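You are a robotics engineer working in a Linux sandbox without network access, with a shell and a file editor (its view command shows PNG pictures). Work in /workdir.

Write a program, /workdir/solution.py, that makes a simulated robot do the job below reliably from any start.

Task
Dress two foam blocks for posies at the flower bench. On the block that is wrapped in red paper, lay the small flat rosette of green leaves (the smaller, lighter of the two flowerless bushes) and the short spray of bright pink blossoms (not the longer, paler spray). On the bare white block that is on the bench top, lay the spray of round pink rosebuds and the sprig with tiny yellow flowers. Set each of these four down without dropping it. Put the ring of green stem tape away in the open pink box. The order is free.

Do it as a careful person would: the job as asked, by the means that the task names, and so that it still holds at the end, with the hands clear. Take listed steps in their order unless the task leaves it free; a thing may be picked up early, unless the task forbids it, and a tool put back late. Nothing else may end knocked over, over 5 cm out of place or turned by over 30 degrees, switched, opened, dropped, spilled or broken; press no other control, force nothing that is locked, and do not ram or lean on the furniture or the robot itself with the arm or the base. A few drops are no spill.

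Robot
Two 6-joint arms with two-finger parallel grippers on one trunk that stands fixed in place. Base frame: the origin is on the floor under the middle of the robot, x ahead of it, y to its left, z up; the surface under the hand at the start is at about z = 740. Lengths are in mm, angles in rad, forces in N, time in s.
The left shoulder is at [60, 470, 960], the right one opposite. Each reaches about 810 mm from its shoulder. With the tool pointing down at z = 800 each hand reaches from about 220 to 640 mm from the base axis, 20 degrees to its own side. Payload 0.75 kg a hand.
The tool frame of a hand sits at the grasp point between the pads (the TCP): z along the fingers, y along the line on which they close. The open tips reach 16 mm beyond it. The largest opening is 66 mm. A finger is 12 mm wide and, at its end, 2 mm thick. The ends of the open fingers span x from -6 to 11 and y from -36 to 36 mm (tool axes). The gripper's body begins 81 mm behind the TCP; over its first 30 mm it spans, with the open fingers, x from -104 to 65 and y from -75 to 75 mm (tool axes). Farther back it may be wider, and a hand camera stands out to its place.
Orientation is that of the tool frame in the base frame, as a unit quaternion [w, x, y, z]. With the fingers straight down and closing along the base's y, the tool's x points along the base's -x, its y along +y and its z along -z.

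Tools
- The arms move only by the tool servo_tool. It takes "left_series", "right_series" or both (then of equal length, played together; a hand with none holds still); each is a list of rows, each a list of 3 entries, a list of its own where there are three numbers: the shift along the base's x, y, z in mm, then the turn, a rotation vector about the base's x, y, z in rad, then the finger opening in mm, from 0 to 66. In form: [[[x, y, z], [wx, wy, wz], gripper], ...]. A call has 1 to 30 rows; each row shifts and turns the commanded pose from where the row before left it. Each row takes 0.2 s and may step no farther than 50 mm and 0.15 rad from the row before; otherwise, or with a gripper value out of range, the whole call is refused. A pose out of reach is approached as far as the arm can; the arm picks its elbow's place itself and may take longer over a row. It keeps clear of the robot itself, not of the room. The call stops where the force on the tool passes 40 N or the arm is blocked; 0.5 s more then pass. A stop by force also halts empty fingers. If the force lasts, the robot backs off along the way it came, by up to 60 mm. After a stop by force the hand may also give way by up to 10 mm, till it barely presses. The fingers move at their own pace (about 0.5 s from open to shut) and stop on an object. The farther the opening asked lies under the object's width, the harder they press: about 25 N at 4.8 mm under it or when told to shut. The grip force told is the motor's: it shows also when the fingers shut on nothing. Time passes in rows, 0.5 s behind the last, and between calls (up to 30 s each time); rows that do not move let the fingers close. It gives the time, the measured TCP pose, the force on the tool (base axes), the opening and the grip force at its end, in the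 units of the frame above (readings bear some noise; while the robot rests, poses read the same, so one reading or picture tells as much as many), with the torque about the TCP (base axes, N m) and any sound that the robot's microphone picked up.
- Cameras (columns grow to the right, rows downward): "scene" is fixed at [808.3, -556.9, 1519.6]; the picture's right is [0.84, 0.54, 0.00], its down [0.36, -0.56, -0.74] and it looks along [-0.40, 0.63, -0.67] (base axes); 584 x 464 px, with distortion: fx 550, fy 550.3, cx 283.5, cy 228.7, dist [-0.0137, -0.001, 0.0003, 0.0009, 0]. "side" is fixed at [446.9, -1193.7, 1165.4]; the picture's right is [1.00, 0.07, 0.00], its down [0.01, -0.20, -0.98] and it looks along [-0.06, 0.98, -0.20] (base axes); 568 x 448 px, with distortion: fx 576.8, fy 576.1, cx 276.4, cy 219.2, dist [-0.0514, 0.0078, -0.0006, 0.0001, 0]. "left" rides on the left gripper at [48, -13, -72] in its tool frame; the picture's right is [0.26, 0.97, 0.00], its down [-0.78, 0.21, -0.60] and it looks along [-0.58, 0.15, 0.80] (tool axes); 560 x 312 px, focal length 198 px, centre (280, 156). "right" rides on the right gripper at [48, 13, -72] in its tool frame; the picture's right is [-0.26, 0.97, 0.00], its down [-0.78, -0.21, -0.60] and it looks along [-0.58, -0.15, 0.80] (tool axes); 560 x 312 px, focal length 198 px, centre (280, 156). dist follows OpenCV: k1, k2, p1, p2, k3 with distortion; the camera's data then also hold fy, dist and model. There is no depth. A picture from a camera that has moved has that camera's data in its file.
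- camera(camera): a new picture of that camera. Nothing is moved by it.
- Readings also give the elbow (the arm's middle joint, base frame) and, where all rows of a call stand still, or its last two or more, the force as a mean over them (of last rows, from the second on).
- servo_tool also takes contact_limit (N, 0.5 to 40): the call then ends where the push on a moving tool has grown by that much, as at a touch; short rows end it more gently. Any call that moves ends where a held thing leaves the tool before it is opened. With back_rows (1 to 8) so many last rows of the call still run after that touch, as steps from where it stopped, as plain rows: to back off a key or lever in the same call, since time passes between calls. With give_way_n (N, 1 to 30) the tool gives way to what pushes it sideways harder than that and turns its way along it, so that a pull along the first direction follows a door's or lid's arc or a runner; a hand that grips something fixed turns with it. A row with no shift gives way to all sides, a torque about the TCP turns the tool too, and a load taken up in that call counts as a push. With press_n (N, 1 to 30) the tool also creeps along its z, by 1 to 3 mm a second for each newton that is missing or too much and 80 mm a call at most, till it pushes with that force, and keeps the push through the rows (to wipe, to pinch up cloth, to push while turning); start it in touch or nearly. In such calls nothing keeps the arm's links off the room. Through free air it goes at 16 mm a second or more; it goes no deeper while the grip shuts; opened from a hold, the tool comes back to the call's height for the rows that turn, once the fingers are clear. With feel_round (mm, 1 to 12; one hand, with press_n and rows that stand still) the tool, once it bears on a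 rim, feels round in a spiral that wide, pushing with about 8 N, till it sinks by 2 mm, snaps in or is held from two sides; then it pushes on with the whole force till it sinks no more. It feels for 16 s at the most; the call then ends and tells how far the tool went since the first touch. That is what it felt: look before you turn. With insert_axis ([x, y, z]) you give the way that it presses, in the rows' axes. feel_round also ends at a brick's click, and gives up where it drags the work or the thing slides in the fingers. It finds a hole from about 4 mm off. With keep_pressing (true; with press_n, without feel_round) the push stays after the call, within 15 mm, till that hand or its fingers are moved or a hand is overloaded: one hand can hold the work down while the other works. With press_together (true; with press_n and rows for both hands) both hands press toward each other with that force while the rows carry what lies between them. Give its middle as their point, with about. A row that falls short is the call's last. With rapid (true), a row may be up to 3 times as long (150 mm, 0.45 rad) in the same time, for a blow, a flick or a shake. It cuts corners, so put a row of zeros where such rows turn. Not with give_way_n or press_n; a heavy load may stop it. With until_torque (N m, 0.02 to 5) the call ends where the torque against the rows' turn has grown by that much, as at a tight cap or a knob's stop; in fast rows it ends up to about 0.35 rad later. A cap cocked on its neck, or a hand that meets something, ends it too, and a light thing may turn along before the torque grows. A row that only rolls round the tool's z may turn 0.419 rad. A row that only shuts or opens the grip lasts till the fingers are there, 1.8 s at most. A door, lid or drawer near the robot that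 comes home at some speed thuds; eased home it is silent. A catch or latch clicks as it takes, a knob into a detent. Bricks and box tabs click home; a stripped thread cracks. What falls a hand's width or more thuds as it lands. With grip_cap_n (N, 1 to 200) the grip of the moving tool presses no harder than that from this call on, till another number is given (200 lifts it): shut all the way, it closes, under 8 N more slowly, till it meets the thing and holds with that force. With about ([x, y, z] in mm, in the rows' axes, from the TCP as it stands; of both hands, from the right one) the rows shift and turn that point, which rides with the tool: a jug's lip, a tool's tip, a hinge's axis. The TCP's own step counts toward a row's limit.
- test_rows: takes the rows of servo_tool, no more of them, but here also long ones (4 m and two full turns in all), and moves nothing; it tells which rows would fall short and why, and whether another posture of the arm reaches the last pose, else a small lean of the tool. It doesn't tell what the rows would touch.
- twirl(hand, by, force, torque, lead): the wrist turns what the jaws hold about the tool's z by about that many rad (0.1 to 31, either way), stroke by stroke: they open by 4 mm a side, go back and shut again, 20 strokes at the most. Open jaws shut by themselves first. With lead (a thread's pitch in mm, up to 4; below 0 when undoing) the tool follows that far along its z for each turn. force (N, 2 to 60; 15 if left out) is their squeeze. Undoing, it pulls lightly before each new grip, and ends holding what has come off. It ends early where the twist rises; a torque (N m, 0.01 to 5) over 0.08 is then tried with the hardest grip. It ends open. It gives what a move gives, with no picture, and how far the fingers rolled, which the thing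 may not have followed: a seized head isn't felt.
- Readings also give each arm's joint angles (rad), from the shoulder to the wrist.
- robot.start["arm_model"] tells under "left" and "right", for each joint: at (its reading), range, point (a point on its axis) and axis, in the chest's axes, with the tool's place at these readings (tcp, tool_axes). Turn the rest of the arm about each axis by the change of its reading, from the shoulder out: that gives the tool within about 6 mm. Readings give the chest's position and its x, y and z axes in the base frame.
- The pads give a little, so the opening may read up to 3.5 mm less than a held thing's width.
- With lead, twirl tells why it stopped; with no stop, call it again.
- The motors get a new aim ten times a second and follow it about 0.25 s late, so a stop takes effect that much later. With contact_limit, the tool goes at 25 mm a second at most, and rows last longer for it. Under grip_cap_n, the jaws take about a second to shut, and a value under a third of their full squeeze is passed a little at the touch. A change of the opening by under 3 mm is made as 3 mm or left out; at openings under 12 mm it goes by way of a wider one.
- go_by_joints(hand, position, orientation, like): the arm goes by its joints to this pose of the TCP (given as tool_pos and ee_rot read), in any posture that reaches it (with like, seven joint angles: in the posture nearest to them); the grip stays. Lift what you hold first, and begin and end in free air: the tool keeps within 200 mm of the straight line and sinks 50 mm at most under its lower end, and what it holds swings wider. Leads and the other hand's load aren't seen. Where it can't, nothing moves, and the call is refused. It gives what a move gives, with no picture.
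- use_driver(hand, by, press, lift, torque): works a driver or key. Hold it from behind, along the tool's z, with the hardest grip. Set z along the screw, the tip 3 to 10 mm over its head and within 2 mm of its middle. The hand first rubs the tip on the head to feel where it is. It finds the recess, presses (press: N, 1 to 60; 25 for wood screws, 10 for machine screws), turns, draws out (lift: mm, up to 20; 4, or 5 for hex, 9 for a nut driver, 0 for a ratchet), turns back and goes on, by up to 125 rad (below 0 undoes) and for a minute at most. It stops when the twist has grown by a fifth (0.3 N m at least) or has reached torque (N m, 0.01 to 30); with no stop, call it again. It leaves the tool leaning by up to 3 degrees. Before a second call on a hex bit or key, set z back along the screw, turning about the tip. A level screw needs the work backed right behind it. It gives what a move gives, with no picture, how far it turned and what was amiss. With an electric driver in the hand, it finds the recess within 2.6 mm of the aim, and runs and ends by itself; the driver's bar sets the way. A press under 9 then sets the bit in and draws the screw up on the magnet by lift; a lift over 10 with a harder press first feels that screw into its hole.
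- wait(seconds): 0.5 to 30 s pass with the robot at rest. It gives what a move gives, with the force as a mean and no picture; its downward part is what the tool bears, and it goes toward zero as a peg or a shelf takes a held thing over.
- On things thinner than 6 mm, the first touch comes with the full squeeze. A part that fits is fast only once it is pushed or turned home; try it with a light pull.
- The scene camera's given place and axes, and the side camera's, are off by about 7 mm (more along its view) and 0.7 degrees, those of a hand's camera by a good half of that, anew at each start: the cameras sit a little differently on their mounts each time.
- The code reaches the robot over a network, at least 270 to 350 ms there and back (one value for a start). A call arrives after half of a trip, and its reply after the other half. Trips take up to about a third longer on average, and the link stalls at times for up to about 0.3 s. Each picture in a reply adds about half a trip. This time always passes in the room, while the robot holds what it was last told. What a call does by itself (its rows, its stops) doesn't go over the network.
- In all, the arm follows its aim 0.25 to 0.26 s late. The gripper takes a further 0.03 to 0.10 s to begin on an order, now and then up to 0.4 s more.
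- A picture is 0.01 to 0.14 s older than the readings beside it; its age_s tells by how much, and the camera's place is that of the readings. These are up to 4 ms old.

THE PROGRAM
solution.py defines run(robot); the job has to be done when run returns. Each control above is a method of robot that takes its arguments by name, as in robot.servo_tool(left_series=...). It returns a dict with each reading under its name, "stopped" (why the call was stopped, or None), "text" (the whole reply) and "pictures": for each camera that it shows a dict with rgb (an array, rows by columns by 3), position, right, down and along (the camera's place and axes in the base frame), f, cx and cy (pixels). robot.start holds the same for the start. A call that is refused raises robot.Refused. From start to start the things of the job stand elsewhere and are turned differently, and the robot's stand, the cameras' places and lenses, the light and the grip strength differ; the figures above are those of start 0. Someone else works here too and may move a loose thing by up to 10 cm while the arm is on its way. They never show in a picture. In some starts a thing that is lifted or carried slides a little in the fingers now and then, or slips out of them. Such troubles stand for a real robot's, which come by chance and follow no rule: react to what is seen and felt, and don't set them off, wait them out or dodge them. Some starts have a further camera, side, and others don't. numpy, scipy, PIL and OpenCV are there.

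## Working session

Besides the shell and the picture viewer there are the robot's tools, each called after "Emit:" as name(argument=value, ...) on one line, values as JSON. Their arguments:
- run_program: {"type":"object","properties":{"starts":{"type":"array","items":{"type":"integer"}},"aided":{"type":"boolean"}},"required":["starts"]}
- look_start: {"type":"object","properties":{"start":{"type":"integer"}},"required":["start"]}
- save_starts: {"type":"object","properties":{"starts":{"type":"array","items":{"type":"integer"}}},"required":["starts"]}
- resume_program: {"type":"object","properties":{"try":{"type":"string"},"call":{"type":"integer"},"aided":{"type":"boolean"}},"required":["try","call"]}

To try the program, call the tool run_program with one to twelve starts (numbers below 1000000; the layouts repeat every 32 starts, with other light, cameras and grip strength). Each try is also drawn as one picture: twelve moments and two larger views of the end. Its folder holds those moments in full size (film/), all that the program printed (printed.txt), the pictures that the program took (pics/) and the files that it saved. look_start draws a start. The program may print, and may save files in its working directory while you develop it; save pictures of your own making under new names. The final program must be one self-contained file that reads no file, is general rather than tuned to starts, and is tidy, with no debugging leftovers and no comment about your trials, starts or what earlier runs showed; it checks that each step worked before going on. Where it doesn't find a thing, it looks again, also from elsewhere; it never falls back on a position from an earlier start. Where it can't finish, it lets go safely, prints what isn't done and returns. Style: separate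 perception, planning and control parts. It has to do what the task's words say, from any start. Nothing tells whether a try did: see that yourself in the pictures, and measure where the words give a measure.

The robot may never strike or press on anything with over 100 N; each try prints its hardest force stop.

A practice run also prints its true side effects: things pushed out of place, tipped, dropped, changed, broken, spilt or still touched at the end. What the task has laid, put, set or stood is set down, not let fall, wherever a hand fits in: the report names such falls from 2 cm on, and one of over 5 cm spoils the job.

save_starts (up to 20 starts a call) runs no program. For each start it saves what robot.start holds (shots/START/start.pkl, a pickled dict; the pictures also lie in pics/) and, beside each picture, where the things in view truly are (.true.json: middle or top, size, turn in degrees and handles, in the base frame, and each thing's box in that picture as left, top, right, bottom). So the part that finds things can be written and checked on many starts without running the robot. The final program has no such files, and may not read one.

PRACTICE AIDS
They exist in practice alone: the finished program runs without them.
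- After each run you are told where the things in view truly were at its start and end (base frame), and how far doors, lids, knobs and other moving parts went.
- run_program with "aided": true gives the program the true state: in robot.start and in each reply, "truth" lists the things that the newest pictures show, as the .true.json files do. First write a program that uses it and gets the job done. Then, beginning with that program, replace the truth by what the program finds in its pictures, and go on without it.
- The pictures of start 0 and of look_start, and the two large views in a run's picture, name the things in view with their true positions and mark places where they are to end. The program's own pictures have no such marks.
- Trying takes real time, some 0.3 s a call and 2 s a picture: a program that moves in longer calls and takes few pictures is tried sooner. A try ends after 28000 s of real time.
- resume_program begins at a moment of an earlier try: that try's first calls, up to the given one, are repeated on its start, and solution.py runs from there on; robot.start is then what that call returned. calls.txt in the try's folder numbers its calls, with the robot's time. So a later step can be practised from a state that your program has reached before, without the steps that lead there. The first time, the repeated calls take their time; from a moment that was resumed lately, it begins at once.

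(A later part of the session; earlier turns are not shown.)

```bash
cd /workdir; cat parts/p5*
```

```text
# ======================================================================================
# Planning: free space, viewpoints, grasps and the layout on a block
# ======================================================================================

class Heights:
    """How high the robot's stand and the given things reach over each spot of the bench."""

    CELL, CORNER = 3.0, np.array([-100.0, -800.0])

    def __init__(self, poses):
        self.map = np.full((400, 560), BENCH_Z, np.float32)
        self.map[:self._cells([STAND_FRONT, 0.0])[0]] = STAND_TOP
        for shape, pose in poses.items():
            layer = np.zeros_like(self.map)
            if shape.size:
                x, y, z = shape.size
                corners = self._cells(pose.place(rectangle(x / 2 + 4, y / 2 + 4, z, 1)))
                cv2.fillConvexPoly(layer, corners[:, ::-1].copy(), float(pose.p[2] + z))
                if shape is BOX:
                    corners = self._cells(pose.place(rectangle(x / 2 - 4, y / 2 - 4, z, 1)))
                    cv2.fillConvexPoly(layer, corners[:, ::-1].copy(), BOX_FLOOR)
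            else:
                points = pose.place(shape.points)
                np.maximum.at(layer, tuple(self._cells(points).T), points[:, 2] + 2)
                layer = cv2.dilate(layer, cv2.getStructuringElement(cv2.MORPH_ELLIPSE, (5, 5)))
            self.map = np.maximum(self.map, layer)

    def _cells(self, points):
        cells = np.rint((np.asarray(points)[..., :2] - self.CORNER) / self.CELL)
        return np.clip(cells, 0, np.array(self.map.shape) - 1).astype(np.int32)

    def at(self, points):
        cells = self._cells(points)
        return self.map[cells[..., 0], cells[..., 1]]

    def clearance(self, points):
        return (points[..., 2] - self.at(points)).min(-1)


def finger_size(back):
    """Half a finger's width, and its thickness, so far behind its tip."""
    return 5.5 + 0.27 * back, np.minimum(2 + 0.4 * back, 24)


def finger_points(opening):
    return np.array([[a * finger_size(back)[0], b * (opening / 2 + c * finger_size(back)[1]),
                      TIP - back] for back in (0, 8, 16, 26, 38, 52, 66)
                     for a in (-1, 0, 1) for b in (-1, 1) for c in (0, 1)])


def tool_orientations():
    """Downward orientations of the tool, and how far (degrees) each leans."""
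    leans = [(x, y) for x in range(-42, 43, 6) for y in range(-42, 43, 6) if np.hypot(x, y) < 44]
    axes = [tool_axes(yaw, np.radians(np.hypot(x, y)), np.arctan2(y, x))
            for x, y in leans for yaw in np.radians(np.arange(0, 360, 8))]
    axes = np.array(axes)
    return axes, np.degrees(np.arccos(np.clip(-axes[:, 2, 2], -1, 1)))


ORIENTATIONS, LEANS = tool_orientations()
Grasp = namedtuple("Grasp", "cost hold tool")


def strain(arm, *tools):
    """The cost of working near the arm's limits; infinite where it can't get there."""
    slack = min(arm.slack(tool) for tool in tools)
    return np.inf if slack < 0.04 else 2 * max(0.0, 1 - slack / 0.25) ** 2


def backed(tool, distance):
    return tool.shifted(-distance * tool.r[:, 2])


def viewpoint(arm, point, yaw, distance, taken):
    """A pose of the tool, about `yaw` and not yet taken, from which the camera shows a point."""
    camera, bearing = arm.calibration.camera_in_tool(), arm.kinematics.bearing(point)
    for off in np.radians([0, -25, 25, -50, 50, -90, 90, -130, 130, 180]):
        for lean in np.radians(np.arange(0, 60, 5)):
            axes = tool_axes(yaw + off, lean, bearing)
            ray = axes @ camera.r @ unit([0, -0.36, 1])
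            tool = Pose(point - ray * distance - axes @ camera.p, axes)
            tool.p[2] = max(tool.p[2], LOOK_HEIGHT)
            if arm.slack(tool) > 0.2 and tool.p[0] > STAND_FRONT + 40:
                if not any(tool.is_near(other, 80, 0.6) for other in taken):
                    return tool
                break
    return None


def improvised_holds(shape, pose):
    """Holds on the upper clumps of a plant, for when it lies so that the usual ones are bad."""
    points, holds = pose.place(shape.points), []
    for point in points[np.argsort(-points[:, 2])]:
        clump = points[np.linalg.norm(points - point, axis=1) < 15]
        spot = pose.local(clump.mean(0))
        if len(clump) < 5 or any(np.linalg.norm(spot - hold.spot) < 16 for hold in holds):
            continue
        spreads, axes = np.linalg.eigh(np.cov(clump[:, :2].T))
        lever = np.linalg.norm((pose.r @ (spot - shape.middle))[:2])
        holds.append(Hold(spot, np.r_[axes[:, 0], 0] @ pose.r, 15 + 40 * spreads[0] / spreads[1],
                          44, 13, 2 + lever / 40 + 6 / len(clump)))
    return holds[:14]


def rate_hold(hold, points, pose, heights):
    """Costs and tool poses of all the ways in which the hand can take one hold."""
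    across = pose.r @ hold.across
    off = np.degrees(np.arccos(np.clip(np.abs(ORIENTATIONS[:, :, 1] @ across), 0, 1)))
    chosen = off <= hold.leeway
    axes, off, leans = ORIENTATIONS[chosen], off[chosen], LEANS[chosen]
    places = pose.place(hold.spot) + axes[:, :, 2] * (hold.depth - TIP)
    fingers = places[:, None] + finger_points(hold.opening) @ axes.transpose(0, 2, 1)
    short = np.maximum(3 - heights.clearance(fingers), 0)
    places = places - axes[:, :, 2] * (short / -axes[:, 2, 2])[:, None]
    body = heights.clearance(places[:, None] + BODY_POINTS @ axes.transpose(0, 2, 1))
    x, y, z = np.moveaxis((points - places[:, None]) @ axes, -1, 0)
    half_width, thickness = finger_size(TIP - z)
    beside = np.minimum(TIP - z, half_width - np.abs(x))
    outward = np.abs(y) - hold.opening / 2
    struck = np.clip(np.minimum(beside, np.minimum(outward, thickness - outward)) + 4, 0, 6).sum(1)
    snagged = ((beside > 0) & (outward < 0) & (TIP - z > hold.depth + 18)).sum(1)
    slant = np.degrees(np.arcsin(axes[:, 2, 1]))
    costs = (hold.drawback + (off / hold.leeway) ** 2 + (slant / 12) ** 2 + (leans / 30) ** 2
             + struck / 8 + snagged / 6 + (short / 6) ** 2)
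    costs[(body < 12) | (short > hold.depth + 2)] = np.inf
    return costs, places, axes


def plan_grasps(arm, shape, pose, heights, holds, count=24):
    """Clearly different ways to take a thing, the best first."""
    options = []
    for hold in holds:
        costs, places, axes = rate_hold(hold, pose.place(shape.points), pose, heights)
        for k in np.argsort(costs)[:600]:
            tool = Pose(places[k], axes[k])
            cost = costs[k] + strain(arm, tool)
            if cost < np.inf:
                options.append(Grasp(cost, hold, tool))
    best = []
    for grasp in sorted(options, key=lambda option: option.cost):
        if len(best) == count:
            break
        if (all(other.hold is not grasp.hold or not other.tool.is_near(grasp.tool, np.inf, 0.245)
                for other in best)
                and strain(arm, backed(grasp.tool, HOVER), grasp.tool.shifted(UP * 90)) < np.inf):
            best.append(grasp)
    return best


Placing = namedtuple("Placing", "cost tool")


def grid(steps, pitch):
    ticks = np.arange(-steps, steps + 1) * pitch
    return np.stack(np.meshgrid(ticks, ticks, [0.0], indexing="ij"), -1).reshape(-1, 3)


def placing_cost(arm, tool, hover):
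    """The strain of setting a thing down at a pose, coming from `hover` above it."""
    if strain(arm, tool) == np.inf:
        return np.inf
    return strain(arm, tool, backed(tool, 50), tool.shifted(UP * hover))


class BoxLayout:
    """The ring goes into the box with its held side raised, so that the fingers clear the wall."""

    TILT, OFFSET, HOVER, SINK = np.radians(14), 7.0, 122.0, 0.0

    def __init__(self, box_pose, heights):
        self.frame = Pose([*box_pose.p[:2], BOX_FLOOR], yawed(box_pose.yaw))
        self.heights = heights

    def best(self, arm, held, opening, limit=np.inf):
        """The best pose of the tool to set down the ring that it has at `held` in its frame."""
        best = Placing(limit, None)
        grip = held.inverse().p
        turn = rotation([0, -self.TILT, 0]) @ yawed(-np.arctan2(grip[1], grip[0]))
        points = RING.points @ turn.T
        ring = Pose([-self.OFFSET, 0, 0] - points.mean(0) * [1, 1, 0] - UP * points[:, 2].min(), turn)
        hand = np.vstack([finger_points(opening), BODY_POINTS])
        for angle in np.radians(np.arange(0, 360, 45)):
            tool = self.frame @ Pose(np.zeros(3), yawed(angle)) @ ring @ held.inverse()
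            short = max(0.0, -self.heights.clearance(tool.place(hand)))
            tool = tool.shifted(UP * short)
            cost = (short / 6) ** 2 + placing_cost(arm, tool, self.HOVER)
            if cost < best.cost:
                best = Placing(cost, tool)
        return best


class BlockLayout:
    """The poses in which a plant can be laid on a block, with their costs."""

    TURNS, MARGIN, HOVER, SINK = np.radians(np.arange(0, 360, 12)), 17.0, 70.0, 4.0

    def __init__(self, shape, attitude, base, base_pose, heights, follower=None):
        self.shape, self.heights = shape, heights
        self.spots = grid(9, 5.0)
        self.turns = [yawed(turn) @ attitude for turn in self.TURNS]
        self.lift = shape.points[:, 2].min() - (shape.points @ attitude[2]).min()
        self.frame = Pose([*base_pose.p[:2], BENCH_Z + base.size[2]], yawed(base_pose.yaw))
        costs = np.array([self._risk(shape, turn, base) for turn in self.turns])
        if follower:
            costs += self._crowding(follower, base)
        for k, turn in enumerate(self.turns):
            points = self.frame.place(self._points(shape, turn) + self.spots[:, None])
            costs[k] += self._pile_cost(-heights.clearance(points))
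        self.costs = costs

    @staticmethod
    def _pile_cost(rise):
        return (np.maximum(rise, 0) / 11) ** 2

    @staticmethod
    def _points(shape, turn):
        points = shape.points @ turn.T
        return points + UP * (shape.points[:, 2].min() - points[:, 2].min())

    def _risk(self, shape, turn, block):
        """Grows as a plant comes near the block's edge, or near tipping over it."""
        half = np.array(block.size[:2]) / 2
        points = self._points(shape, turn)
        middle, feet = points.mean(0), points[points[:, 2] < 24]
        ways = np.array([heading(angle) for angle in self.TURNS[::2]])
        levers = (feet - middle) @ ways.T - 1.2 * feet[:, 2:]
        borne = (np.abs(feet[:, :2] + self.spots[:, None, :2]) < half - self.MARGIN).all(-1)
        steadiness = np.where(borne[..., None], levers, -60).max(1).min(1)
        inset = (half - np.abs(self.spots[:, :2] + middle[:2])).min(1)
        off_centre = np.linalg.norm(self.spots, axis=1)
        return np.exp(-steadiness / 9) + np.exp((28 - inset) / 8) + (off_centre / 42) ** 4

    def _crowding(self, follower, block):
        """The least cost of the plant that comes next, for each pose of this one."""
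        hold = follower.holds[0]
        hand = Pose(hold.spot + UP * (TIP - hold.depth),
                    tool_axes(np.arctan2(hold.across[0], -hold.across[1])))
        outline = np.vstack([follower.points, hand.place(finger_points(hold.opening))])
        origin = np.array([500.0, 0.0, BENCH_Z])
        first = Heights({self.shape: Pose(origin + UP * self.lift, self.turns[0])})
        shifts = grid(44, Heights.CELL)[:, None] + origin
        piles = np.array([self._pile_cost(-first.clearance(outline @ yawed(turn).T + shifts))
                          for turn in self.TURNS])
        risks = [self._risk(follower, yawed(turn), block) for turn in self.TURNS]
        costs = np.full((len(self.TURNS), len(self.spots)), np.inf)
        for k, turn in enumerate(self.TURNS):
            apart = (self.spots - self.spots[:, None]) @ yawed(turn) / Heights.CELL
            cells = (np.rint(apart[..., :2]).astype(int) + 44) @ [89, 1]
            for other, risk in enumerate(risks):
                costs[k] = np.minimum(costs[k], (piles[other - k][cells] + risk).min(1))
        return costs

    def best(self, arm, held, opening, limit=np.inf):
        """The best pose of the tool to set down a thing that it has at `held` in its frame."""
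        best = Placing(limit, None)
        hand = np.vstack([finger_points(opening), BODY_POINTS + [0, 0, 6]])
        for index in np.argsort(self.costs, None)[:2500]:
            k, spot = np.unravel_index(index, self.costs.shape)
            if self.costs[k, spot] >= best.cost:
                break
            pose = self.frame @ Pose(self.spots[spot] + UP * self.lift, self.turns[k])
            tool = pose @ held.inverse()
            rise = max(0.0, -self.heights.clearance(pose.place(self.shape.points)))
            more = max(0.0, -self.heights.clearance(tool.place(hand)) - rise)
            tool = tool.shifted(UP * (rise + more))
            cost = self.costs[k, spot] + (more / 6) ** 2
            if cost < best.cost:
                cost += placing_cost(arm, tool, self.HOVER)
            if cost < best.cost:
                best = Placing(cost, tool)
        return best


def is_borne(shape, pose, heights):
    """Whether a pose is neither in the air nor in the bench."""
    points = pose.place(shape.points)
    return bool(shape.size) or (points[:, 2].min() > BENCH_Z - 20 and heights.clearance(points) < 45)


def lies_on(shape, pose, base, base_pose):
    """Whether a thing lies well on a block, or in the box."""
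    half = np.array(base.size[:2]) / 2
    centres = base_pose.local(pose.place([shape.middle, UP * shape.middle[2]]))
    inset = (half - np.abs(centres[:, :2])).min()
    if base is BOX:
        return inset > 25 and centres[0, 2] < 45
    lowest = base_pose.local(pose.place(shape.points))[:, 2].min() - base.size[2]
    return inset > 12 and -30 < lowest < 30


def resting_attitude(pose):
    """A thing is laid in its usual way, unless it lies on another side."""
    return np.eye(3) if pose.r[2, 2] > 0.7 else pose.r


def choose_grasp(arm, grasps, pose, layout):
    """The grasp that is best for both taking the thing and setting it down."""
    best, least = None, np.inf
    for grasp in grasps:
        held = grasp.tool.inverse() @ pose
        placing = layout.best(arm, held, grasp.hold.opening, least - grasp.cost)
        if placing.tool is not None:
            best, least = grasp, grasp.cost + placing.cost
    return best
```

```bash
cd /workdir; cat parts/p6*
```

```text
# ======================================================================================
# Control: moving one arm
# ======================================================================================

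class Trouble(Exception):
    """A step that did not work out."""


class Arm:
    """Moves one arm to true poses, making up for its zero errors, sag and friction."""

    def __init__(self, robot, hand):
        self.robot, self.hand = robot, hand
        self.kinematics = Kinematics(robot.start, hand)
        self.calibration = Calibration(self.kinematics, robot.start, hand)
        self.reply = robot.start
        self.aim = self.kinematics.home
        self.opening = WIDE_OPEN

    def reading(self, name):
        return np.array(self.reply[f"{self.hand}_{name}"], float)

    @property
    def joints(self):
        return self.reading("joint angles")[Kinematics.JOINTS]

    @property
    def gap(self):
        return float(self.reading("finger_gap"))

    @property
    def tool(self):
        return self.calibration.tool(self.joints)

    @property
    def holding(self):
        return self.opening == 0 and self.gap > 1.0

    def slack(self, tool):
        return self.kinematics.slack(self.calibration.joints_for(tool))

    @property
    def pressing(self):
        return self.reading("wrist_force")[2] > 14

    def _send(self, rows, **options):
        try:
            self.reply = self.robot.servo_tool(**{f"{self.hand}_series": rows}, **options)
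        except self.robot.Refused as refusal:
            self.aim = self.kinematics.forward(self.joints)
            raise Trouble(f"a move was refused ({refusal})") from refusal

    def _still(self, count):
        return [[[0, 0, 0], [0, 0, 0], self.opening]] * count

    def follow(self, path, rest=1, **options):
        """Sends the aim along poses (as the motors read them); False if it didn't get through."""
        rows = []
        for pose in path:
            shift, turn = pose.p - self.aim.p, turn_between(self.aim.r, pose.r)
            count = int(max(np.linalg.norm(shift) / 49, np.linalg.norm(turn) / 0.145)) + 1
            rows += [[(shift / count).tolist(), (turn / count).tolist(), self.opening]] * count
            self.aim = pose
        rows += self._still(rest)
        for first in range(0, len(rows), 30):
            self._send(rows[first:first + 30], **options)
            cut_short = self.reply["stopped"] or "out of reach" in self.reply["text"]
            if cut_short:
                if self.holding:        # if the load has gone, the fingers need time to shut
                    self._send(self._still(5))
                break
        measured = self.kinematics.forward(self.joints)
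        if cut_short or not measured.is_near(self.aim, 50, 0.2):
            self.aim = measured
            return False
        return True

    def shift(self, shift, turn=(0.0, 0.0, 0.0), step=25.0, **options):
        shift, turn = np.asarray(shift, float), np.asarray(turn, float)
        count = int(max(np.linalg.norm(shift) / step, np.linalg.norm(turn) / 0.1)) + 1
        parts = np.arange(1, count + 1) / count
        return self.follow([Pose(self.aim.p + shift * part, rotation(turn * part) @ self.aim.r)
                            for part in parts], **options)

    def toward(self, target, **options):
        """Moves straight by what is missing between the true pose and the target."""
        tool = self.tool
        return self.shift(target.p - tool.p, turn_between(tool.r, target.r), **options)

    def approach(self, stages, within=2.0):
        """Passes poses and closes in on the last, unless something is in the way.

        Tells how far off the tool stays.
        """
        for target in stages + stages[-1:] * 2:
            if not self.toward(target, step=9) or self.pressing:
                break
            if self.tool.is_near(stages[-1], within, 0.05):
                break
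        return np.linalg.norm(stages[-1].p - self.tool.p)

    def _route(self, target, heights, load, step):
        """Aims that lead up, then by the joints over all things, then down to the target."""
        kinematics, here = self.kinematics, self.joints
        parts = np.linspace(0, 1, 201)[:, None]
        joints = here + (self.calibration.joints_for(target) - here) * parts
        outline = np.vstack([BODY_POINTS, finger_points(self.opening)[:36], load])
        clear = heights.clearance(np.array([self.calibration.tool(q).place(outline)
                                            for q in joints]))
        lifts = uniform_filter1d(maximum_filter1d(np.maximum(HEADROOM - clear, 0), 71), 31)
        aimed = kinematics.inverse(self.aim)
        if aimed is not None:
            joints += wrapped(aimed - here) * (1 - parts)
        legs = [[(joints[0], lift) for lift in np.arange(0, lifts[0], 4.0)],
                list(zip(joints, lifts)),
                [(joints[-1], lift) for lift in np.arange(0, lifts[-1], 4.0)[::-1]]]
        for raised in (lambda q, lift: kinematics.forward(q).shifted(UP * lift), kinematics.raised):
            path = []
            for leg in filter(None, legs):
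                poses = [raised(*point) for point in leg]
                path.append(poses[0])
                for pose in poses:
                    if pose is poses[-1] or not pose.is_near(path[-1], step, step / 310):
                        path.append(pose)
            if min(kinematics.slack(kinematics.inverse(pose)) for pose in path[1:]) > 0.03:
                break
        return path[1:]

    def swing(self, target, heights, load):
        """Travels to a pose with the hand and its load (points in the tool's frame) kept clear."""
        if self.slack(target) < 0:
            return False
        for step in (35.0, 22.0, 14.0, 35.0, 22.0, 14.0):
            if self.follow(self._route(target, heights, load, step)):
                return True
            if len(load) and not self.holding:
                break
        return False

    def grip(self, opening, **options):
        self.opening = opening
        return self.follow([], rest=2, **options)

    def squeeze(self, force):
        self.grip(0, grip_cap_n=force)
        self.follow([], rest=3)

    def release(self, opening):
        """Opens the fingers little by little, so that what they squeeze springs back gently.

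        The arm stops pushing first, or it would sink as the fingers open. Fingers that catch
        between the parts of a plant are eased out till they can open.
        """
        self.shift(UP * SLACK_WAY, rest=0)
        self.opening = opening
        gaps = np.arange(max(self.gap + 4, 13), min(self.gap + 26, opening), 4).tolist()
        self._send([[[0, 0, 0], [0, 0, 0], gap] for gap in gaps] + self._still(2))
        for _ in range(6):
            if self.gap > opening - 3.0:
                break
            self.opening = max(self.gap - 4, 13)
            self.shift(-8 * self.tool.r[:, 2], step=4)
            self.grip(opening)

    def look(self):
        picture = self.robot.camera(camera=self.hand)["pictures"][self.hand]
        view = View(picture, self.joints, self.gap)
        self.calibration.locate(view)
        return view
```

```bash
cd /workdir; cat parts/p7*
```

```text
# ======================================================================================
# The job
# ======================================================================================

# Poses from which each hand looks over its side of the bench: place, yaw, lean and its direction.
SURVEYS = {
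    "left": [((400, 260, 980), -150, 20, -30), ((380, 150, 960), -60, 0, 0),
             ((330, 290, 1000), 0, 0, 0), ((380, 380, 960), 70, 20, -100),
             ((420, 330, 950), 110, 25, 30), ((560, 230, 960), -20, 10, -20)],
    "right": [((330, -130, 970), 50, 0, 0), ((300, -200, 950), 0, 0, 0),
              ((370, -130, 960), -70, 25, 60), ((330, -270, 980), 90, 15, -90),
              ((430, -190, 950), 170, 25, 20)],
}
AREAS = {"left": ((180, -130), (790, 730)), "right": ((180, -480), (560, 200))}
PARKING = {"left": (330, 430, 1020), "right": (330, -430, 1020)}
PLANT_GRIP, RING_GRIP = 9, 20

# A thing, where it goes, and the thing that is to go there after it.
Task = namedtuple("Task", "shape base follower")
TASKS = {
    "right": [Task(RING, BOX, None)],
    "left": [Task(BLOSSOMS, RED_BLOCK, ROSETTE), Task(ROSETTE, RED_BLOCK, None),
             Task(MIMOSA, WHITE_BLOCK, ROSEBUDS), Task(ROSEBUDS, WHITE_BLOCK, None)],
}
IN_SIGHT = {"right": [BOX, RING, RED_BLOCK], "left": [RED_BLOCK, WHITE_BLOCK, *PLANTS]}

# A thing in the hand: its pose in the tool's frame, the hold, and the tool's pose when taken.
Load = namedtuple("Load", "shape in_hand hold taken_at")


class Blocked(Trouble):
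    """A pose that the arm didn't get to."""


class DeadEnd(Trouble):
    """A trouble for which it is no use to try again at once."""


class Worker:
    """One arm with its camera; `poses` holds where the things were last seen."""

    def __init__(self, robot, hand, poses):
        self.arm, self.poses = Arm(robot, hand), poses
        self.load = None
        self.failed_spots = defaultdict(list)
        self.backdrop = []      # views of the bench at the start, less the plants of the job

    def heights(self, without=None):
        return Heights({shape: pose for shape, pose in self.poses.items() if shape is not without})

    def travel(self, target):
        if self.load is None:
            arrived = self.arm.swing(target, self.heights(), np.zeros((0, 3)))
        else:
            shape, in_hand = self.load[:2]
            arrived = self.arm.swing(target, self.heights(shape), in_hand.place(shape.points))
            self.check_hold()
        if not arrived:
            raise Blocked(f"the {self.arm.hand} arm can't get through")

    def check_hold(self):
        shape, in_hand = self.load[:2]
        self.poses[shape] = self.arm.tool @ in_hand
        if not self.arm.holding:
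            self.load = None
            self.arm.grip(WIDE_OPEN)
            raise Trouble(f"the {shape.name} slipped from the fingers")

    def park(self):
        self.travel(Pose(PARKING[self.arm.hand], tool_axes(0.0)))

    # Looking

    def look_from(self, target):
        """The view from a pose, in a list that stays empty if the arm doesn't get there."""
        try:
            self.travel(target)
        except Blocked:
            return []
        return [self.arm.look()]

    def survey(self, turn=0.0):
        targets = [Pose(place, tool_axes(*np.radians([yaw + turn, lean, toward])))
                   for place, yaw, lean, toward in SURVEYS[self.arm.hand]]
        return [view for target in targets for view in self.look_from(target)]

    def get_bearings(self):
        """Calibrates the arm and notes where the things are."""
        views = self.survey()
        for turn in (25, -25):
            if self.arm.calibration.start_from(views):
                break
            views += self.survey(turn)
        for shape in IN_SIGHT[self.arm.hand]:
            fit = self.identify(shape, views, AREAS[self.arm.hand], thorough=False)
            if fit and (shape.holds or fit.likeness > shape.certain):
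                self.poses[shape] = fit.pose
        if all(plant in self.poses for plant in PLANTS):
            self.backdrop = [view.without(view.covered_by(plant_points(self.poses), 10))
                             for view in views]

    def look_round(self, point, distance, sides, views=()):
        """Adds views of a point from some more sides (degrees)."""
        views = list(views)
        for side in sides:
            yaw = self.arm.kinematics.bearing(point) + np.radians(side)
            target = viewpoint(self.arm, point, yaw, distance, [view.tool for view in views])
            if target is not None:
                views += self.look_from(target)
        return views

    def singled_out(self, shape, views):
        return [singled_out(shape, view, self.poses) for view in views]

    def identify(self, shape, views, area, thorough=True):
        """The best fit of a thing in the views, if it is believable."""
        if not views:
            return None
        views = self.singled_out(shape, views)
        fits = [find(shape, views, area, self.poses.get(shape))]
        if thorough and shape in PLANTS and fits[0].likeness < shape.certain:
            fits += [fit for fit in find_tumbled(shape, views, area)
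                     if fit.merit > fits[0].merit + 0.04]
        heights = self.heights(shape)
        fits = [fit for fit in fits if fit.likeness > shape.plausible and fit.seen > 0.5
                and is_borne(shape, fit.pose, heights) and not self.is_look_alike(shape, fit)]
        return best_of(fits) if fits else None

    def is_look_alike(self, shape, fit):
        """Whether a doubtful fit of a plant is to something that has lain there all along."""
        return (shape in PLANTS and fit.likeness < shape.certain
                and likeness(shape, self.backdrop, fit.pose) > 0.65 * fit.likeness)

    def examine(self, shape):
        """Finds a thing afresh, by a search if need be; returns close views of it."""
        for turn in (0, 30, -30, 60, -60):
            if shape in self.poses:
                spot = self.poses[shape].place(shape.middle)
                spot[2] = min(spot[2], BLOCK_TOP + 35)
                views = self.look_round(spot, 270 if shape.size else 235, (turn - 55, turn + 55))
                fit = self.identify(shape, views, around(spot, 140), thorough=False)
                if fit is None or fit.likeness < shape.certain:
                    views = self.look_round(spot, 300, (turn + 140, turn, turn - 140), views)
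                    fit = self.identify(shape, views, around(spot, 200))
                if fit:
                    self.poses[shape] = fit.pose
                    if np.linalg.norm((fit.pose.place(shape.middle) - spot)[:2]) < 50:
                        return views
                    continue
                del self.poses[shape]
            fit = self.identify(shape, self.survey(turn), AREAS[self.arm.hand])
            if fit:
                self.poses[shape] = fit.pose
        raise DeadEnd(f"the {shape.name} can't be found")

    # Handling

    def layout(self, shape, attitude, base, follower):
        if base is BOX:
            return BoxLayout(self.poses[base], self.heights(shape))
        if follower in self.poses and lies_on(follower, self.poses[follower], base, self.poses[base]):
            follower = None
        return BlockLayout(shape, attitude, base, self.poses[base], self.heights(shape), follower)

    def plan_taking(self, shape, layout):
        """The best grasp; holds that have failed count against themselves."""
        pose, heights = self.poses[shape], self.heights(shape)

        def best_among(holds):
            holds = [hold._replace(drawback=hold.drawback + 1.5 * sum(
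                np.linalg.norm(spot - hold.spot) < 12 for spot in self.failed_spots[shape]))
                for hold in holds]
            return choose_grasp(self.arm, plan_grasps(self.arm, shape, pose, heights, holds),
                                pose, layout)

        grasp = best_among(shape.holds)
        if shape in PLANTS and (grasp is None or grasp.cost > 3):
            grasp = best_among(shape.holds + improvised_holds(shape, pose))
        if grasp is None:
            raise DeadEnd(f"the {shape.name} is out of reach")
        return grasp

    def take(self, shape, base, follower):
        """Picks a thing up in a way that suits its place; returns its attitude there."""
        arm = self.arm
        views = self.singled_out(shape, self.examine(shape))
        pose = self.poses[shape]
        attitude = resting_attitude(pose)
        grasp = self.plan_taking(shape, self.layout(shape, attitude, base, follower))
        on_thing, usual = pose.inverse() @ grasp.tool, likeness(shape, views, pose)
        self.travel(backed(grasp.tool, HOVER))
        for distance in (42, 36):
            views += self.singled_out(shape, [arm.look()])
            if has_moved(shape, views[-1:], pose, usual):
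                self.withdraw()
                raise Trouble(f"the {shape.name} has moved")
            pose = self.poses[shape] = refine(shape, views, pose, shape.spread)[0]
            if distance < 40:
                arm.opening = grasp.hold.opening
            arm.toward(backed(pose @ on_thing, distance), step=15)
        self.failed_spots[shape].append(np.array(grasp.hold.spot))
        if arm.approach([backed(pose @ on_thing, distance) for distance in (21, 9, 0)]) > 8:
            self.withdraw()
            raise Trouble(f"the fingers can't get round the {shape.name}")
        arm.squeeze(RING_GRIP if shape is RING else PLANT_GRIP)
        if not arm.holding:
            self.let_go(grasp.hold.opening)
            raise Trouble(f"the fingers missed the {shape.name}")
        self.load = Load(shape, arm.tool.inverse() @ pose, grasp.hold, arm.tool)
        arm.shift(UP * 40, step=10)
        self.check_hold()
        self.failed_spots[shape].pop()
        return attitude

    def is_there(self, base, above):
        """Checks on the base from above it, and from aside where the load hides it."""
        views = self.singled_out(base, [self.arm.look()])
        for side in (100, -100):
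            aside = above.shifted(side * above.r[:, 1] * [1, 1, 0] + UP * 25)
            if seen_share(base, views, self.poses[base]) < 0.25 and self.arm.slack(aside) > 0.05:
                views += self.singled_out(base, self.look_from(aside))
        if has_moved(base, views, self.poses[base]):
            return False
        if not self.arm.tool.is_near(above, 60, 0.3):
            self.travel(above)
        return True

    def lay(self, base, follower, attitude):
        """Sets the held thing down on a block, or in the box, and lets go."""
        arm, (shape, in_hand, hold, _) = self.arm, self.load
        opening = 18 if base is BOX else hold.opening
        for _ in range(5):
            layout = self.layout(shape, attitude, base, follower)
            tool = layout.best(arm, in_hand, opening).tool
            if tool is None:
                raise Trouble(f"the {base.name} is out of reach")
            above = tool.shifted(UP * layout.HOVER)
            self.travel(above)
            if self.is_there(base, above):
                break
            self.examine(base)
        else:
            raise Trouble(f"the {base.name} can't be made out")
        arm.toward(above.shifted(-UP * 15), step=15)
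        self.lower(tool.shifted(-UP * layout.SINK), opening)

    def lower(self, tool, opening):
        for heights, within in (((30,), 6), ((12, 0), 3)):
            self.check_hold()
            missing = self.arm.approach([tool.shifted(UP * height) for height in heights], within)
        self.check_hold()
        if missing > 25:
            self.arm.shift(UP * 50)
            raise Trouble(f"something is in the way of the {self.load.shape.name}")
        self.let_go(opening)

    def put_back(self):
        """Returns what the hand still holds to where it was taken, or else sets it down here."""
        try:
            self.travel(self.load.taken_at.shifted(UP * 70))
            self.lower(self.load.taken_at, self.load.hold.opening)
        except Trouble:
            if self.load:
                points = (self.arm.tool @ self.load.in_hand).place(self.load.shape.points)
                drop = self.heights(self.load.shape).clearance(points)
                self.arm.shift(-UP * max(drop, 0), step=5, contact_limit=15)
                self.check_hold()
                self.let_go(self.load.hold.opening)

    def let_go(self, opening):
        self.load = None
        self.arm.release(opening)
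        self.withdraw()

    def withdraw(self):
        arm = self.arm
        arm.shift(-45 * arm.tool.r[:, 2], step=10, rest=0)
        arm.shift(UP * 50)
        arm.opening = WIDE_OPEN

    def is_placed(self, task):
        shape, base, _ = task
        views = self.examine(shape)
        if base not in self.poses or has_moved(base, self.singled_out(base, views), self.poses[base]):
            self.examine(base)
        return lies_on(shape, self.poses[shape], base, self.poses[base])

    def place(self, task):
        """Brings a thing to its place, with a few tries; tells whether it is there."""
        shape, base, follower = task
        for _ in range(6):
            try:
                if base not in self.poses:
                    self.examine(base)
                self.lay(base, follower, self.take(shape, base, follower))
                if self.is_placed(task):
                    return True
            except Trouble as trouble:
                print(f"Setback: {trouble}.")
                if self.load:
                    attempt(self.put_back)
                if isinstance(trouble, DeadEnd):
                    break
        return False

    def work(self):
        """Does this hand's tasks, and again those that didn't hold; returns what is left."""
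        tasks = pending = TASKS[self.arm.hand]
        attempt(self.get_bearings)
        for _ in range(3):
            for task in pending:
                self.place(task)
            pending = [task for task in tasks[::-1] if not attempt(self.is_placed, task)][::-1]
            if not pending:
                break
        attempt(self.park)
        return pending


def attempt(step, *arguments):
    try:
        return step(*arguments)
    except Trouble as trouble:
        print(f"Setback: {trouble}.")
        return None


def run(robot):
    poses = {}
    undone = [task for hand in TASKS for task in Worker(robot, hand, poses).work()]
    for shape, base, _ in undone:
        print(f"Not done: the {shape.name} is not at the {base.name}.")
```

```bash
cd /workdir; cat dev/spy.py dev/x3.py dev/lg.sh dev/mk.sh dev/edit.py dev/mock.py; ls runs | tail -30; df -h . | tail -1
```

```text
"""Practice wrapper: logs steps, truth and views while core.run works."""
import sys,os,pickle,time,functools; sys.path.insert(0,'/workdir/dev')
import core
from core import *
NAME={BLOSSOMS:'bright blossom spray',MIMOSA:'mimosa sprig',ROSETTE:'light leafy bush',ROSEBUDS:'rosebud spray',RED_BLOCK:'wrapped foam block',WHITE_BLOCK:'foam block',BOX:'gift box',RING:'green stem tape'}
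SHORT={v:k.name.split()[0] for k,v in NAME.items()}
class TimeUp(BaseException):pass
VERBOSE=0;LIMIT=800;CALLS=[];LOG=[];T={};N=[0,0.0];EV=[]
def log(*a):LOG.append(f'{N[0]:3d} t{N[1]:.0f} '+' '.join(str(x) for x in a))
def f0(v):return ','.join(f'{x:.0f}' for x in v)
def tv(t):return np.array([*t['centre'],t['yaw'],t['tilt']],float)
class Spy:
    def __init__(s,r):s.r=r;s.start=r.start;s.Refused=r.Refused;s.held=None;s.note(r.start)
    def note(s,r):
        N[1]=r.get('t',N[1])
        for t in r.get('truth',[]):
            n=t['name']
            if n in SHORT:
                v=tv(t);o=T.get(n)
                if o is not None and n!=s.held and (np.abs(v-o)[:3].max()>2.5 or abs((v[3]-o[3]+180)%360-180)>3 and n!='green stem tape'):log('  ~',SHORT[n],f0(o),'->',f0(v))
                T[n]=v
    def servo_tool(s,**k):
        r=s.r.servo_tool(**k);N[0]+=1;s.note(r)
        if r['stopped']:log('  STOP',r['stopped'][:90])
        if 'thud' in r['text']:log('  THUD')
        for l in r['text'].split('\n'):
            if 'reach' in l or 'short' in l:log('  SHORT',l[:170])
        CALLS.append((N[0],k,{a:b for a,b in r.items() if a not in('pictures','truth')},dict(T)))
        if N[1]>LIMIT:raise TimeUp()
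        return r
    def camera(s,**k):
        r=s.r.camera(**k);N[0]+=1;s.note(r);return r
def wrap(cls,name,after=None,before=None):
    f=getattr(cls,name)
    @functools.wraps(f)
    def g(*a,**k):
        if before:before(*a,**k)
        try:r=f(*a,**k)
        except Trouble as e:log('!',name,e);raise
        if after:after(r,*a,**k)
        return r
    setattr(cls,name,g)
def run(robot,job=None,drop=0):
    spy=Spy(robot);rng=np.random.default_rng(int(abs(robot.start['left_tool_pos'][0]*10+robot.start['right_tool_pos'][1]*10)))
    def ident(r,w,sh,views,area,thorough=True):
        EV.append(('identify',N[0],sh.name,[strip(v) for v in views],r,dict(T),dict(area=area,poses={k.name:v for k,v in w.poses.items()},thorough=thorough)))
        if len(views)>2 or r is None or r.likeness<sh.certain+.03 or VERBOSE:log('identify',sh.name,len(views),None if r is None else f'L{r.likeness:.2f} seen{r.seen:.1f} at {f0(r.pose.p)} y{np.degrees(r.pose.yaw):.0f} t{np.degrees(np.arccos(r.pose.r[2,2])):.0f}','true',f0(T.get(NAME[sh],[])))
    def strip(v):
        v=copy(v);v.maps={};return v
    wrap(Worker,'identify',ident)
    def mv(r,sh,V,p,*_):
        EV.append(('moved',N[0],sh.name,[strip(v) for v in V],p,dict(T)))
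        if r or VERBOSE:f=sighting(sh,V,p,SLID);log(' moved?',sh.name,r,f'n{len(V)} L{likeness(sh,V,p):.2f}>{f.likeness:.2f} seen{f.seen:.2f} d{sh.distance(p,f.pose):.0f}')
    wrap(core,'has_moved',mv)
    wrap(Calibration,'start_from',lambda r,c,v:log('calibrated',r,f'{c.doubt:.2f}',c.errors[6:9].round(1),c.errors[12].round(1)))
    wrap(Worker,'plan_taking',lambda g,w,sh,lay:log('grasp',sh.name,f'hold{f0(g.hold.spot)} c{g.cost:.1f} lean{np.degrees(np.arccos(-g.tool.r[2,2])):.0f} slack{w.arm.slack(g.tool):.2f} side{g.tool.local(w.poses[sh].p)[0]:.0f}'))
    wrap(Arm,'approach',lambda r,a,t,*_:(r>4.5 or a.pressing) and log(' approach',f0(a.tool.p-t[-1].p),'z',f'{a.tool.p[2]:.0f}','F',f0(a.reading('wrist_force'))))
    wrap(Arm,'follow',lambda r,a,*_,**k:r or log(' RESYNC'))
    wrap(Arm,'swing',lambda r,a,t,*_:(not a.tool.is_near(t,35,0.15)) and log(' swing off',f0(a.tool.p-t.p)))
    wrap(Arm,'squeeze',lambda r,a,f:log(' squeeze',f'gap{a.gap:.1f}'))
    def hold(w):
        sh,ih=w.load[:2];n=NAME[sh];spy.held=n
        if n in T and VERBOSE:
            t=w.arm.tool;log(' held',f0(t.local(T[n][:3])),f'y{T[n][3]-np.degrees((t@ih).yaw):.0f} t{T[n][4]:.0f} z{T[n][2]:.0f} gap{w.arm.gap:.1f}')
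        if not w.arm.holding:spy.held=None;log('LOST',n)
    wrap(Worker,'check_hold',None,hold)
    def letgo(w,o):
        s=''
        if w.load:
            p=w.arm.tool@w.load.in_hand;b=[b for b in(RED_BLOCK,WHITE_BLOCK,BOX) if b in w.poses and np.linalg.norm(w.poses[b].p[:2]-p.p[:2])<90]
            if b:s='plan '+f0(w.poses[b[0]].local(p.p))+f' y{np.degrees(wrapped(p.yaw-w.poses[b[0]].yaw)):.0f}'
        log('let go',f'gap{w.arm.gap:.1f}',f0(T.get(spy.held,[])),s);spy.held=None
    wrap(Worker,'let_go',None,letgo)
    def placed(r,w,task):
        s='';sh,base,_=task
        if NAME[sh] in T and NAME[base] in T:
            a,b=T[NAME[sh]],T[NAME[base]];s='true '+f0(yawed(-np.radians(b[3]))@(a[:3]-b[:3]))+f' t{a[4]:.0f}'
        p=w.poses[sh];log('PLACED',sh.name,r,'est',f0(w.poses[base].local(p.p)),f'y{np.degrees(wrapped(p.yaw-w.poses[base].yaw)):.0f} t{np.degrees(np.arccos(p.r[2,2])):.0f}',s)
    wrap(Worker,'is_placed',placed)
    for n in('take','lay','examine'):wrap(Worker,n)
    if drop:
        done=set();follow=Arm.follow;lay=Worker.lay;armed=[0]
        def lay2(w,*a):
            sh=w.load.shape
            if sh not in done and rng.random()<drop:armed[0]=1
            done.add(sh);return lay(w,*a)
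        def follow2(a,path,*r,**k):
            if armed[0] and a.holding and len(path)>3:
                armed[0]=0;n=int(rng.integers(1,len(path)));follow(a,path[:n]);log('DROP at',f0(a.tool.p));spy.held=None
                a.grip(66);a.opening=0;a._send(a._still(7));a.aim=a.kinematics.forward(a.joints);return False
            return follow(a,path,*r,**k)
        Worker.lay=lay2;Arm.follow=follow2
    try:(job or core.run)(spy)
    except TimeUp:log('TIME UP');print('time up')
    finally:
        import resource;log('rss',resource.getrusage(0).ru_maxrss//1024)
        pickle.dump(CALLS,open('calls.pkl','wb'))
        open('log.txt','w').write('\n'.join(LOG)+'\n');pickle.dump(EV,open('ev.pkl','wb'))
import spy,core
from core import *
from spy import T,f0
def job_for(trials,sh=BLOSSOMS):
  def job(robot):
    w=Worker(robot,'left',{});w.get_bearings();n=spy.NAME[sh];pg=core.plan_grasps;cur={}
    core.plan_grasps=lambda arm,s,pose,h,holds:[g for g in pg(arm,s,pose,h,holds[:1]) if (g.tool.local(pose.p)[0]>0)==cur['side']]
    for hold,side,sink in trials:
        sh.holds=[hold];cur['side']=side
        try:
            a=T[n].copy();w.take(sh,RED_BLOCK,None);g0=w.arm.gap
            I=w.load.in_hand.inverse();y=I.r[:,1]*np.sign(I.r[:,1]@hold.across)
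            w.arm.shift(UP*30);w.arm._send(w.arm._still(12));b=T[n].copy();g1=w.arm.gap
            p=w.arm.tool@w.load.in_hand;p0=w.load.taken_at@w.load.in_hand
            tw=b[3]-a[3]-np.degrees(wrapped(p.yaw-p0.yaw))
            w.lower(w.load.taken_at.shifted(-UP*sink),hold.opening);c=T[n]
            print(f'az{np.degrees(np.arctan2(y[1],y[0])):.0f} sl{np.degrees(np.arcsin(y[2])):.0f} side{side} sink{sink} tip',f0(I.place([0,0,16])),f'gap{g0:.0f}>{g1:.0f} twist{tw:.0f} t{b[4]:.0f} back',f0(c-a))
            if c[2]>800:break
        except Trouble as e:print(e)
  return job
# lg.sh run from to
awk -v a=${2:-0} -v b=${3:-9999} '$1>=a && $1<=b' /workdir/runs/$1/log.txt | grep -vE 'calibrated|RESYNC|rss' | awk '{$2="";printf "%s | ", $0} END{print ""}' | sed 's/  */ /g; s/yellow sprig/ys/g; s/rosebud spray/rb/g; s/blossom spray/bs/g; s/leaf rosette/lr/g; s/tape ring/tr/g; s/identify/id/g; s/slipped from the fingers/slipped/g; s/stopped in row//'
cd /workdir; cat parts/p*.py > dev/core.py
def edit(p,*pairs):
    p='/workdir/'+p;s=open(p).read()
    for a,b in pairs:
        if isinstance(a,tuple):
            i=s.index(a[0]);j=s.index(a[1],i) if a[1] else len(s);s=s[:i]+b+s[j:]
        else:
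            assert s.count(a)==1,(p,a,s.count(a));s=s.replace(a,b)
    open(p,'w').write(s)
"""Kinematic stand-in for the robot, with perception replaced by the truth."""
import sys,pickle,json,glob,time; sys.path.insert(0,'/workdir/dev')
import core
from core import *
NAME={BLOSSOMS:'bright blossom spray',MIMOSA:'mimosa sprig',ROSETTE:'light leafy bush',ROSEBUDS:'rosebud spray',RED_BLOCK:'wrapped foam block',WHITE_BLOCK:'foam block',BOX:'gift box',RING:'green stem tape'}
NOM={ROSEBUDS:11,ROSETTE:-178,MIMOSA:-91,BLOSSOMS:-90}
def world(s):
    T={}
    for f in glob.glob(f'/workdir/shots/{s}/**/*.true.json',recursive=True):
        for t in json.load(open(f))['things']:T[t['name']]=t
    return {sh:Pose([*T[n]['centre'][:2],740],yawed(np.radians(T[n]['yaw']-NOM.get(sh,0)))) for sh,n in NAME.items() if n in T}
class Mock:
    class Refused(Exception):pass
    def __init__(s,n):
        s.start=pickle.load(open(f'/workdir/shots/{n}/start.pkl','rb'));s.W=world(n)
        s.K={h:Kinematics(s.start,h) for h in('left','right')};s.cmd={h:k.home for h,k in s.K.items()}
        s.r=dict(s.start);s.t=0;s.calls=0;s.held=None;s.notes=[];s.open={'left':66,'right':66}
    def servo_tool(s,left_series=None,right_series=None,**k):
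        h='left' if left_series else 'right';rows=left_series or right_series;K=s.K[h];text='';s.calls+=1;s.t+=.85+.2*len(rows)
        assert len(rows)<=30
        H=Heights({a:b for a,b in s.W.items() if not(s.held and a is s.held[0])})
        for sh,tu,op in rows:
            assert np.linalg.norm(sh)<=50 and np.linalg.norm(tu)<=.15 and 0<=op<=66
            c=Pose(s.cmd[h].p+sh,rotation(tu)@s.cmd[h].r);q=K.inverse(c)
            if q is None or (q<K.limits[:,0]).any() or (q>K.limits[:,1]).any():text='out of reach';s.notes.append(f'short@{s.calls}');break
            if np.abs(q-np.array(s.r[f'{h}_joint angles'])[K.JOINTS]).max()>.5:s.notes.append(f'jump@{s.calls}')
            s.cmd[h]=c;j=np.zeros(7);j[K.JOINTS]=q;s.r[f'{h}_joint angles']=j
            if op==0 and s.open[h]>0:
                th=min((a for a in s.W if a.holds),key=lambda a:np.linalg.norm(s.W[a].place(a.points)-c.p,axis=1).min());s.held=th,c.inverse()@s.W[th]
            if op>0 and s.held and s.open[h]==0:
                th=s.held[0];p=s.W[th];s.W[th]=Pose(p.p+[0,0,4],yawed(p.yaw)) if th is not RING else Pose([*p.p[:2],744]);s.held=None
            s.open[h]=op
            if s.held:s.W[s.held[0]]=c@s.held[1]
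            if np.linalg.norm(sh[:2])>17:
                pts=np.vstack([c.place(np.vstack([BODY_POINTS,finger_points(op)]))]+([s.W[s.held[0]].place(s.held[0].points)] if s.held else []))
                if H.clearance(pts)<15:s.notes.append(f'low{H.clearance(pts):.0f}@{s.calls}')
        s.r.update({f'{h}_finger_gap':s.open[h] or 10,f'{h}_wrist_force':[0,0,0],'stopped':None,'text':text,'t':s.t})
        return dict(s.r)
    def camera(s,camera):s.calls+=1;s.t+=.4;return dict(s.r,pictures=s.start['pictures'])
def patch(m):
    Calibration.start_from=lambda *a:True
    core.find=lambda sh,*a,**k:Sighting(m.W[sh],1,1,2) if sh in m.W else Sighting(None,0,0,0);core.find_tumbled=lambda *a:[]
    core.has_moved=lambda sh,v,p,u=0:sh.distance(p,m.W[sh])>8;core.seen_share=lambda sh,V,p:.2*len(V)
    core.refine=lambda sh,*a,**k:(m.W[sh],1)
if __name__=='__main__':
    for n in map(int,sys.argv[1:]):
        m=Mock(n);patch(m);t=time.time();core.run(m)
        o=' '.join(','.join(f'{x:.0f}' for x in m.W[b].local(m.W[a].p)) for a,b in((BLOSSOMS,RED_BLOCK),(ROSETTE,RED_BLOCK),(MIMOSA,WHITE_BLOCK),(ROSEBUDS,WHITE_BLOCK)))
        print(n,m.calls,f't{m.t:.0f} cpu{time.time()-t:.0f}',o,m.notes[:8],flush=True)
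015_start9
016_start48
016_start49
016_start50
016_start51
016_start52
016_start53
016_start54
016_start55
017_start24
017_start25
017_start26
017_start27
017_start28
017_start29
017_start30
017_start31
018_start16
018_start17
018_start18
018_start19
018_start20
018_start21
018_start22
018_start23
019_start18
020_start18
020_start20
021_start18
021_start22
/dev/vda        252G  5.7G   76G   7% /
```

```bash
cd /workdir; cat dev/e6.py; sed -n '/BLOSSOMS_POINTS/,$p' parts/p4a_points.py; cat dev/h5.py | head -60
```

```text
import sys,glob; sys.path.insert(0,'/workdir/dev')
from ds import *
S=1.8
def P(p):return (int(200+p[0]*S),int(200-p[1]*S))
def dr(im,pts,ring=False):
    for p in pts[np.argsort(pts[:,2])]:
        c=cv2.applyColorMap(np.uint8([[min(255,p[2]*4.5)]]),cv2.COLORMAP_TURBO)[0,0].tolist()
        cv2.circle(im,P(p),3,c,1 if ring else -1)
ims=[]
for a,b,blk in((BLOSSOMS,ROSETTE,RED_BLOCK),(MIMOSA,ROSEBUDS,WHITE_BLOCK)):
  for m in eval(sys.argv[1]):
    BlockLayout.MARGIN=m
    bp=Pose([400,100,740]);W={blk:bp}
    L=BlockLayout(a,np.eye(3),blk,bp,Heights(W),b)
    k,s=np.unravel_index(L.costs.argmin(),L.costs.shape);pa=Pose(L.spots[s],L.turns[k]);W[a]=L.frame@pa
    print(m,a.name,L.spots[s],k*12,L.costs.min().round(2),'risk',L._risk(a,L.turns[k],blk)[s].round(2),end=' ')
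    L=BlockLayout(b,np.eye(3),blk,bp,Heights(W))
    k,s=np.unravel_index(L.costs.argmin(),L.costs.shape);pb=Pose(L.spots[s],L.turns[k])
    print(b.name,L.spots[s],k*12,L.costs.min().round(2),'risk',L._risk(b,L.turns[k],blk)[s].round(2))
    im=np.zeros((400,400,3),np.uint8);h=np.array(blk.size)/2
    cv2.rectangle(im,P(-h),P(h),(120,120,120),1)
    dr(im,pa.place(a.points));dr(im,pb.place(b.points),True);ims.append(im)
    for sh,p in((a,pa),(b,pb)):
        cv2.drawMarker(im,P(p.place(sh.middle)),(255,0,255),0,20,2);hd=sh.holds[0];x=hd.across*hd.opening/2
        cv2.line(im,P(p.place(hd.spot-x)),P(p.place(hd.spot+x)),(255,255,255),1)
mont(ims,len(ims)//2,'/workdir/view/m0.png')
BLOSSOMS_POINTS = {
    "leaf": """
        -44,-22,19 -43,-27,28 -39,-42,16 -39,-37,16 -39,-22,20 -39,-17,32 -37,-25,31 -35,-38,24
        -34,-42,20 -34,-36,19 -33,-18,34 -32,-18,47 -32,-12,47 -31,-35,28 -30,-24,32 -28,-28,28
        -28,-22,47 -27,-40,22 -26,-15,47 -25,-34,28 -21,-28,27 -21,-27,45 -21,-20,46 -18,-39,27
        -17,-37,34 -15,-31,45 -15,-26,48 -13,-31,25 -12,-14,39 -9,-30,47 -6,-48,18 4,-47,21
        11,-38,26 17,-39,24 22,-44,22 24,-51,20""",
    "sage": """
        -19,-4,62 -19,3,64 -18,-10,60 -17,9,65 -16,-40,40 -16,-14,56 -15,-21,53 -14,0,61 -14,15,66
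        -13,-43,43 -13,-7,59 -12,-39,49 -11,-44,49 -10,4,65 -10,21,67 -9,-40,53 -9,-17,54
        -9,-11,58 -9,10,67 -8,-23,51 -8,-2,63 -7,16,68 -4,23,68""",
    "pink": """
        -74,-5,5 -72,5,5 -71,-9,11 -71,-2,8 -69,-5,17 -66,-2,23 -65,-15,12 -64,-9,14 -59,-13,13
        -59,3,35 -58,-7,17 -57,-2,20 -57,1,41 -57,11,36 -56,-16,6 -56,6,40 -55,-5,27 -54,-1,47
        -54,4,48 -54,15,40 -53,10,43 -52,-13,9 -52,11,52 -51,7,52 -50,15,45 -48,-6,28 -47,-4,47
        -46,3,48 -46,14,47 -45,8,55 -42,-1,49 -41,3,53 -41,18,45 -40,13,54 -38,18,51 -37,8,53
        -35,3,51 -34,14,54 -32,21,53 -31,5,53 -31,24,46 -29,12,55 -27,18,55 -26,3,53 -26,8,52
        -24,1,41 -24,24,46 -23,13,55 -19,19,51""",
    "cream": """
        -71,10,17 -67,30,28 -66,23,28 -64,34,22 -63,23,34 -63,29,34 -60,36,26 -58,32,36 -57,21,36
        -55,38,32 -54,28,37 -50,23,33 -50,35,34 -16,43,6 -11,53,4 -9,44,6 -3,54,4 3,-55,29
        7,-59,30 12,-55,27 22,-54,41 23,-59,37 25,-49,38 27,-58,43 28,-51,41""",
    "plain": """
        -71,3,22 -69,10,25 -65,14,22 -64,-4,3 -63,9,27 -62,3,25 -55,-8,5 -48,-21,17 -45,0,25
        -44,-41,11 -40,-6,24 -34,-13,23 -30,-20,10 -28,-19,22 -24,17,14 -24,24,12 -23,-25,20
        -20,-45,24 -20,21,12 -20,33,9 -18,-32,19 -17,27,11 -13,25,22 -13,35,8 -12,-38,18 -12,31,20
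        -11,36,18 -8,42,17 -6,35,21 -6,47,15 -5,-44,15 -4,-38,56 -4,52,12 -2,44,19 0,29,68 0,51,16
        0,57,11 1,-57,22 3,-61,28 3,-46,14 4,61,9 6,65,6 7,70,5 11,-49,13 12,72,4 18,-51,12
        19,-54,23 26,-54,11 34,-56,9 44,-60,7 51,-63,6 57,-64,6 61,-66,5 65,-66,5""",
}


from h4 import *
for sh in PLANTS:
    if not sh.name.startswith(sys.argv[1]):continue
    R=[]
    for d in D_:
        if d['name']!=sh.name or d['t0'][4]>40 or d['t0'][2]>775:continue
        v=d['views'][0];p=v.tool@d['in_hand'];a=errs(d,p);T=d['in_hand'].inverse()
        y=T.r[:,1]*np.sign(T.r[:,1]@sh.holds[0].across)
        tip=T.place([0,0,16])
        R.append((int(d['in_hand'].p[0]>0),round(np.degrees(np.arctan2(y[1],y[0]))),f"{d['run'][2:3]}/{d['run'][9:]} slant{np.degrees(np.arcsin(y[2])):.0f} dir{T.r[0,2]:.2f},{T.r[1,2]:.2f} tip{tip.round().astype(int)} err{a.round().astype(int)} t{d['t1'][4]:.0f} gap{d['gap0']:.0f}>{v.gap:.0f}"))
    for r in sorted(R):print(*r)
```

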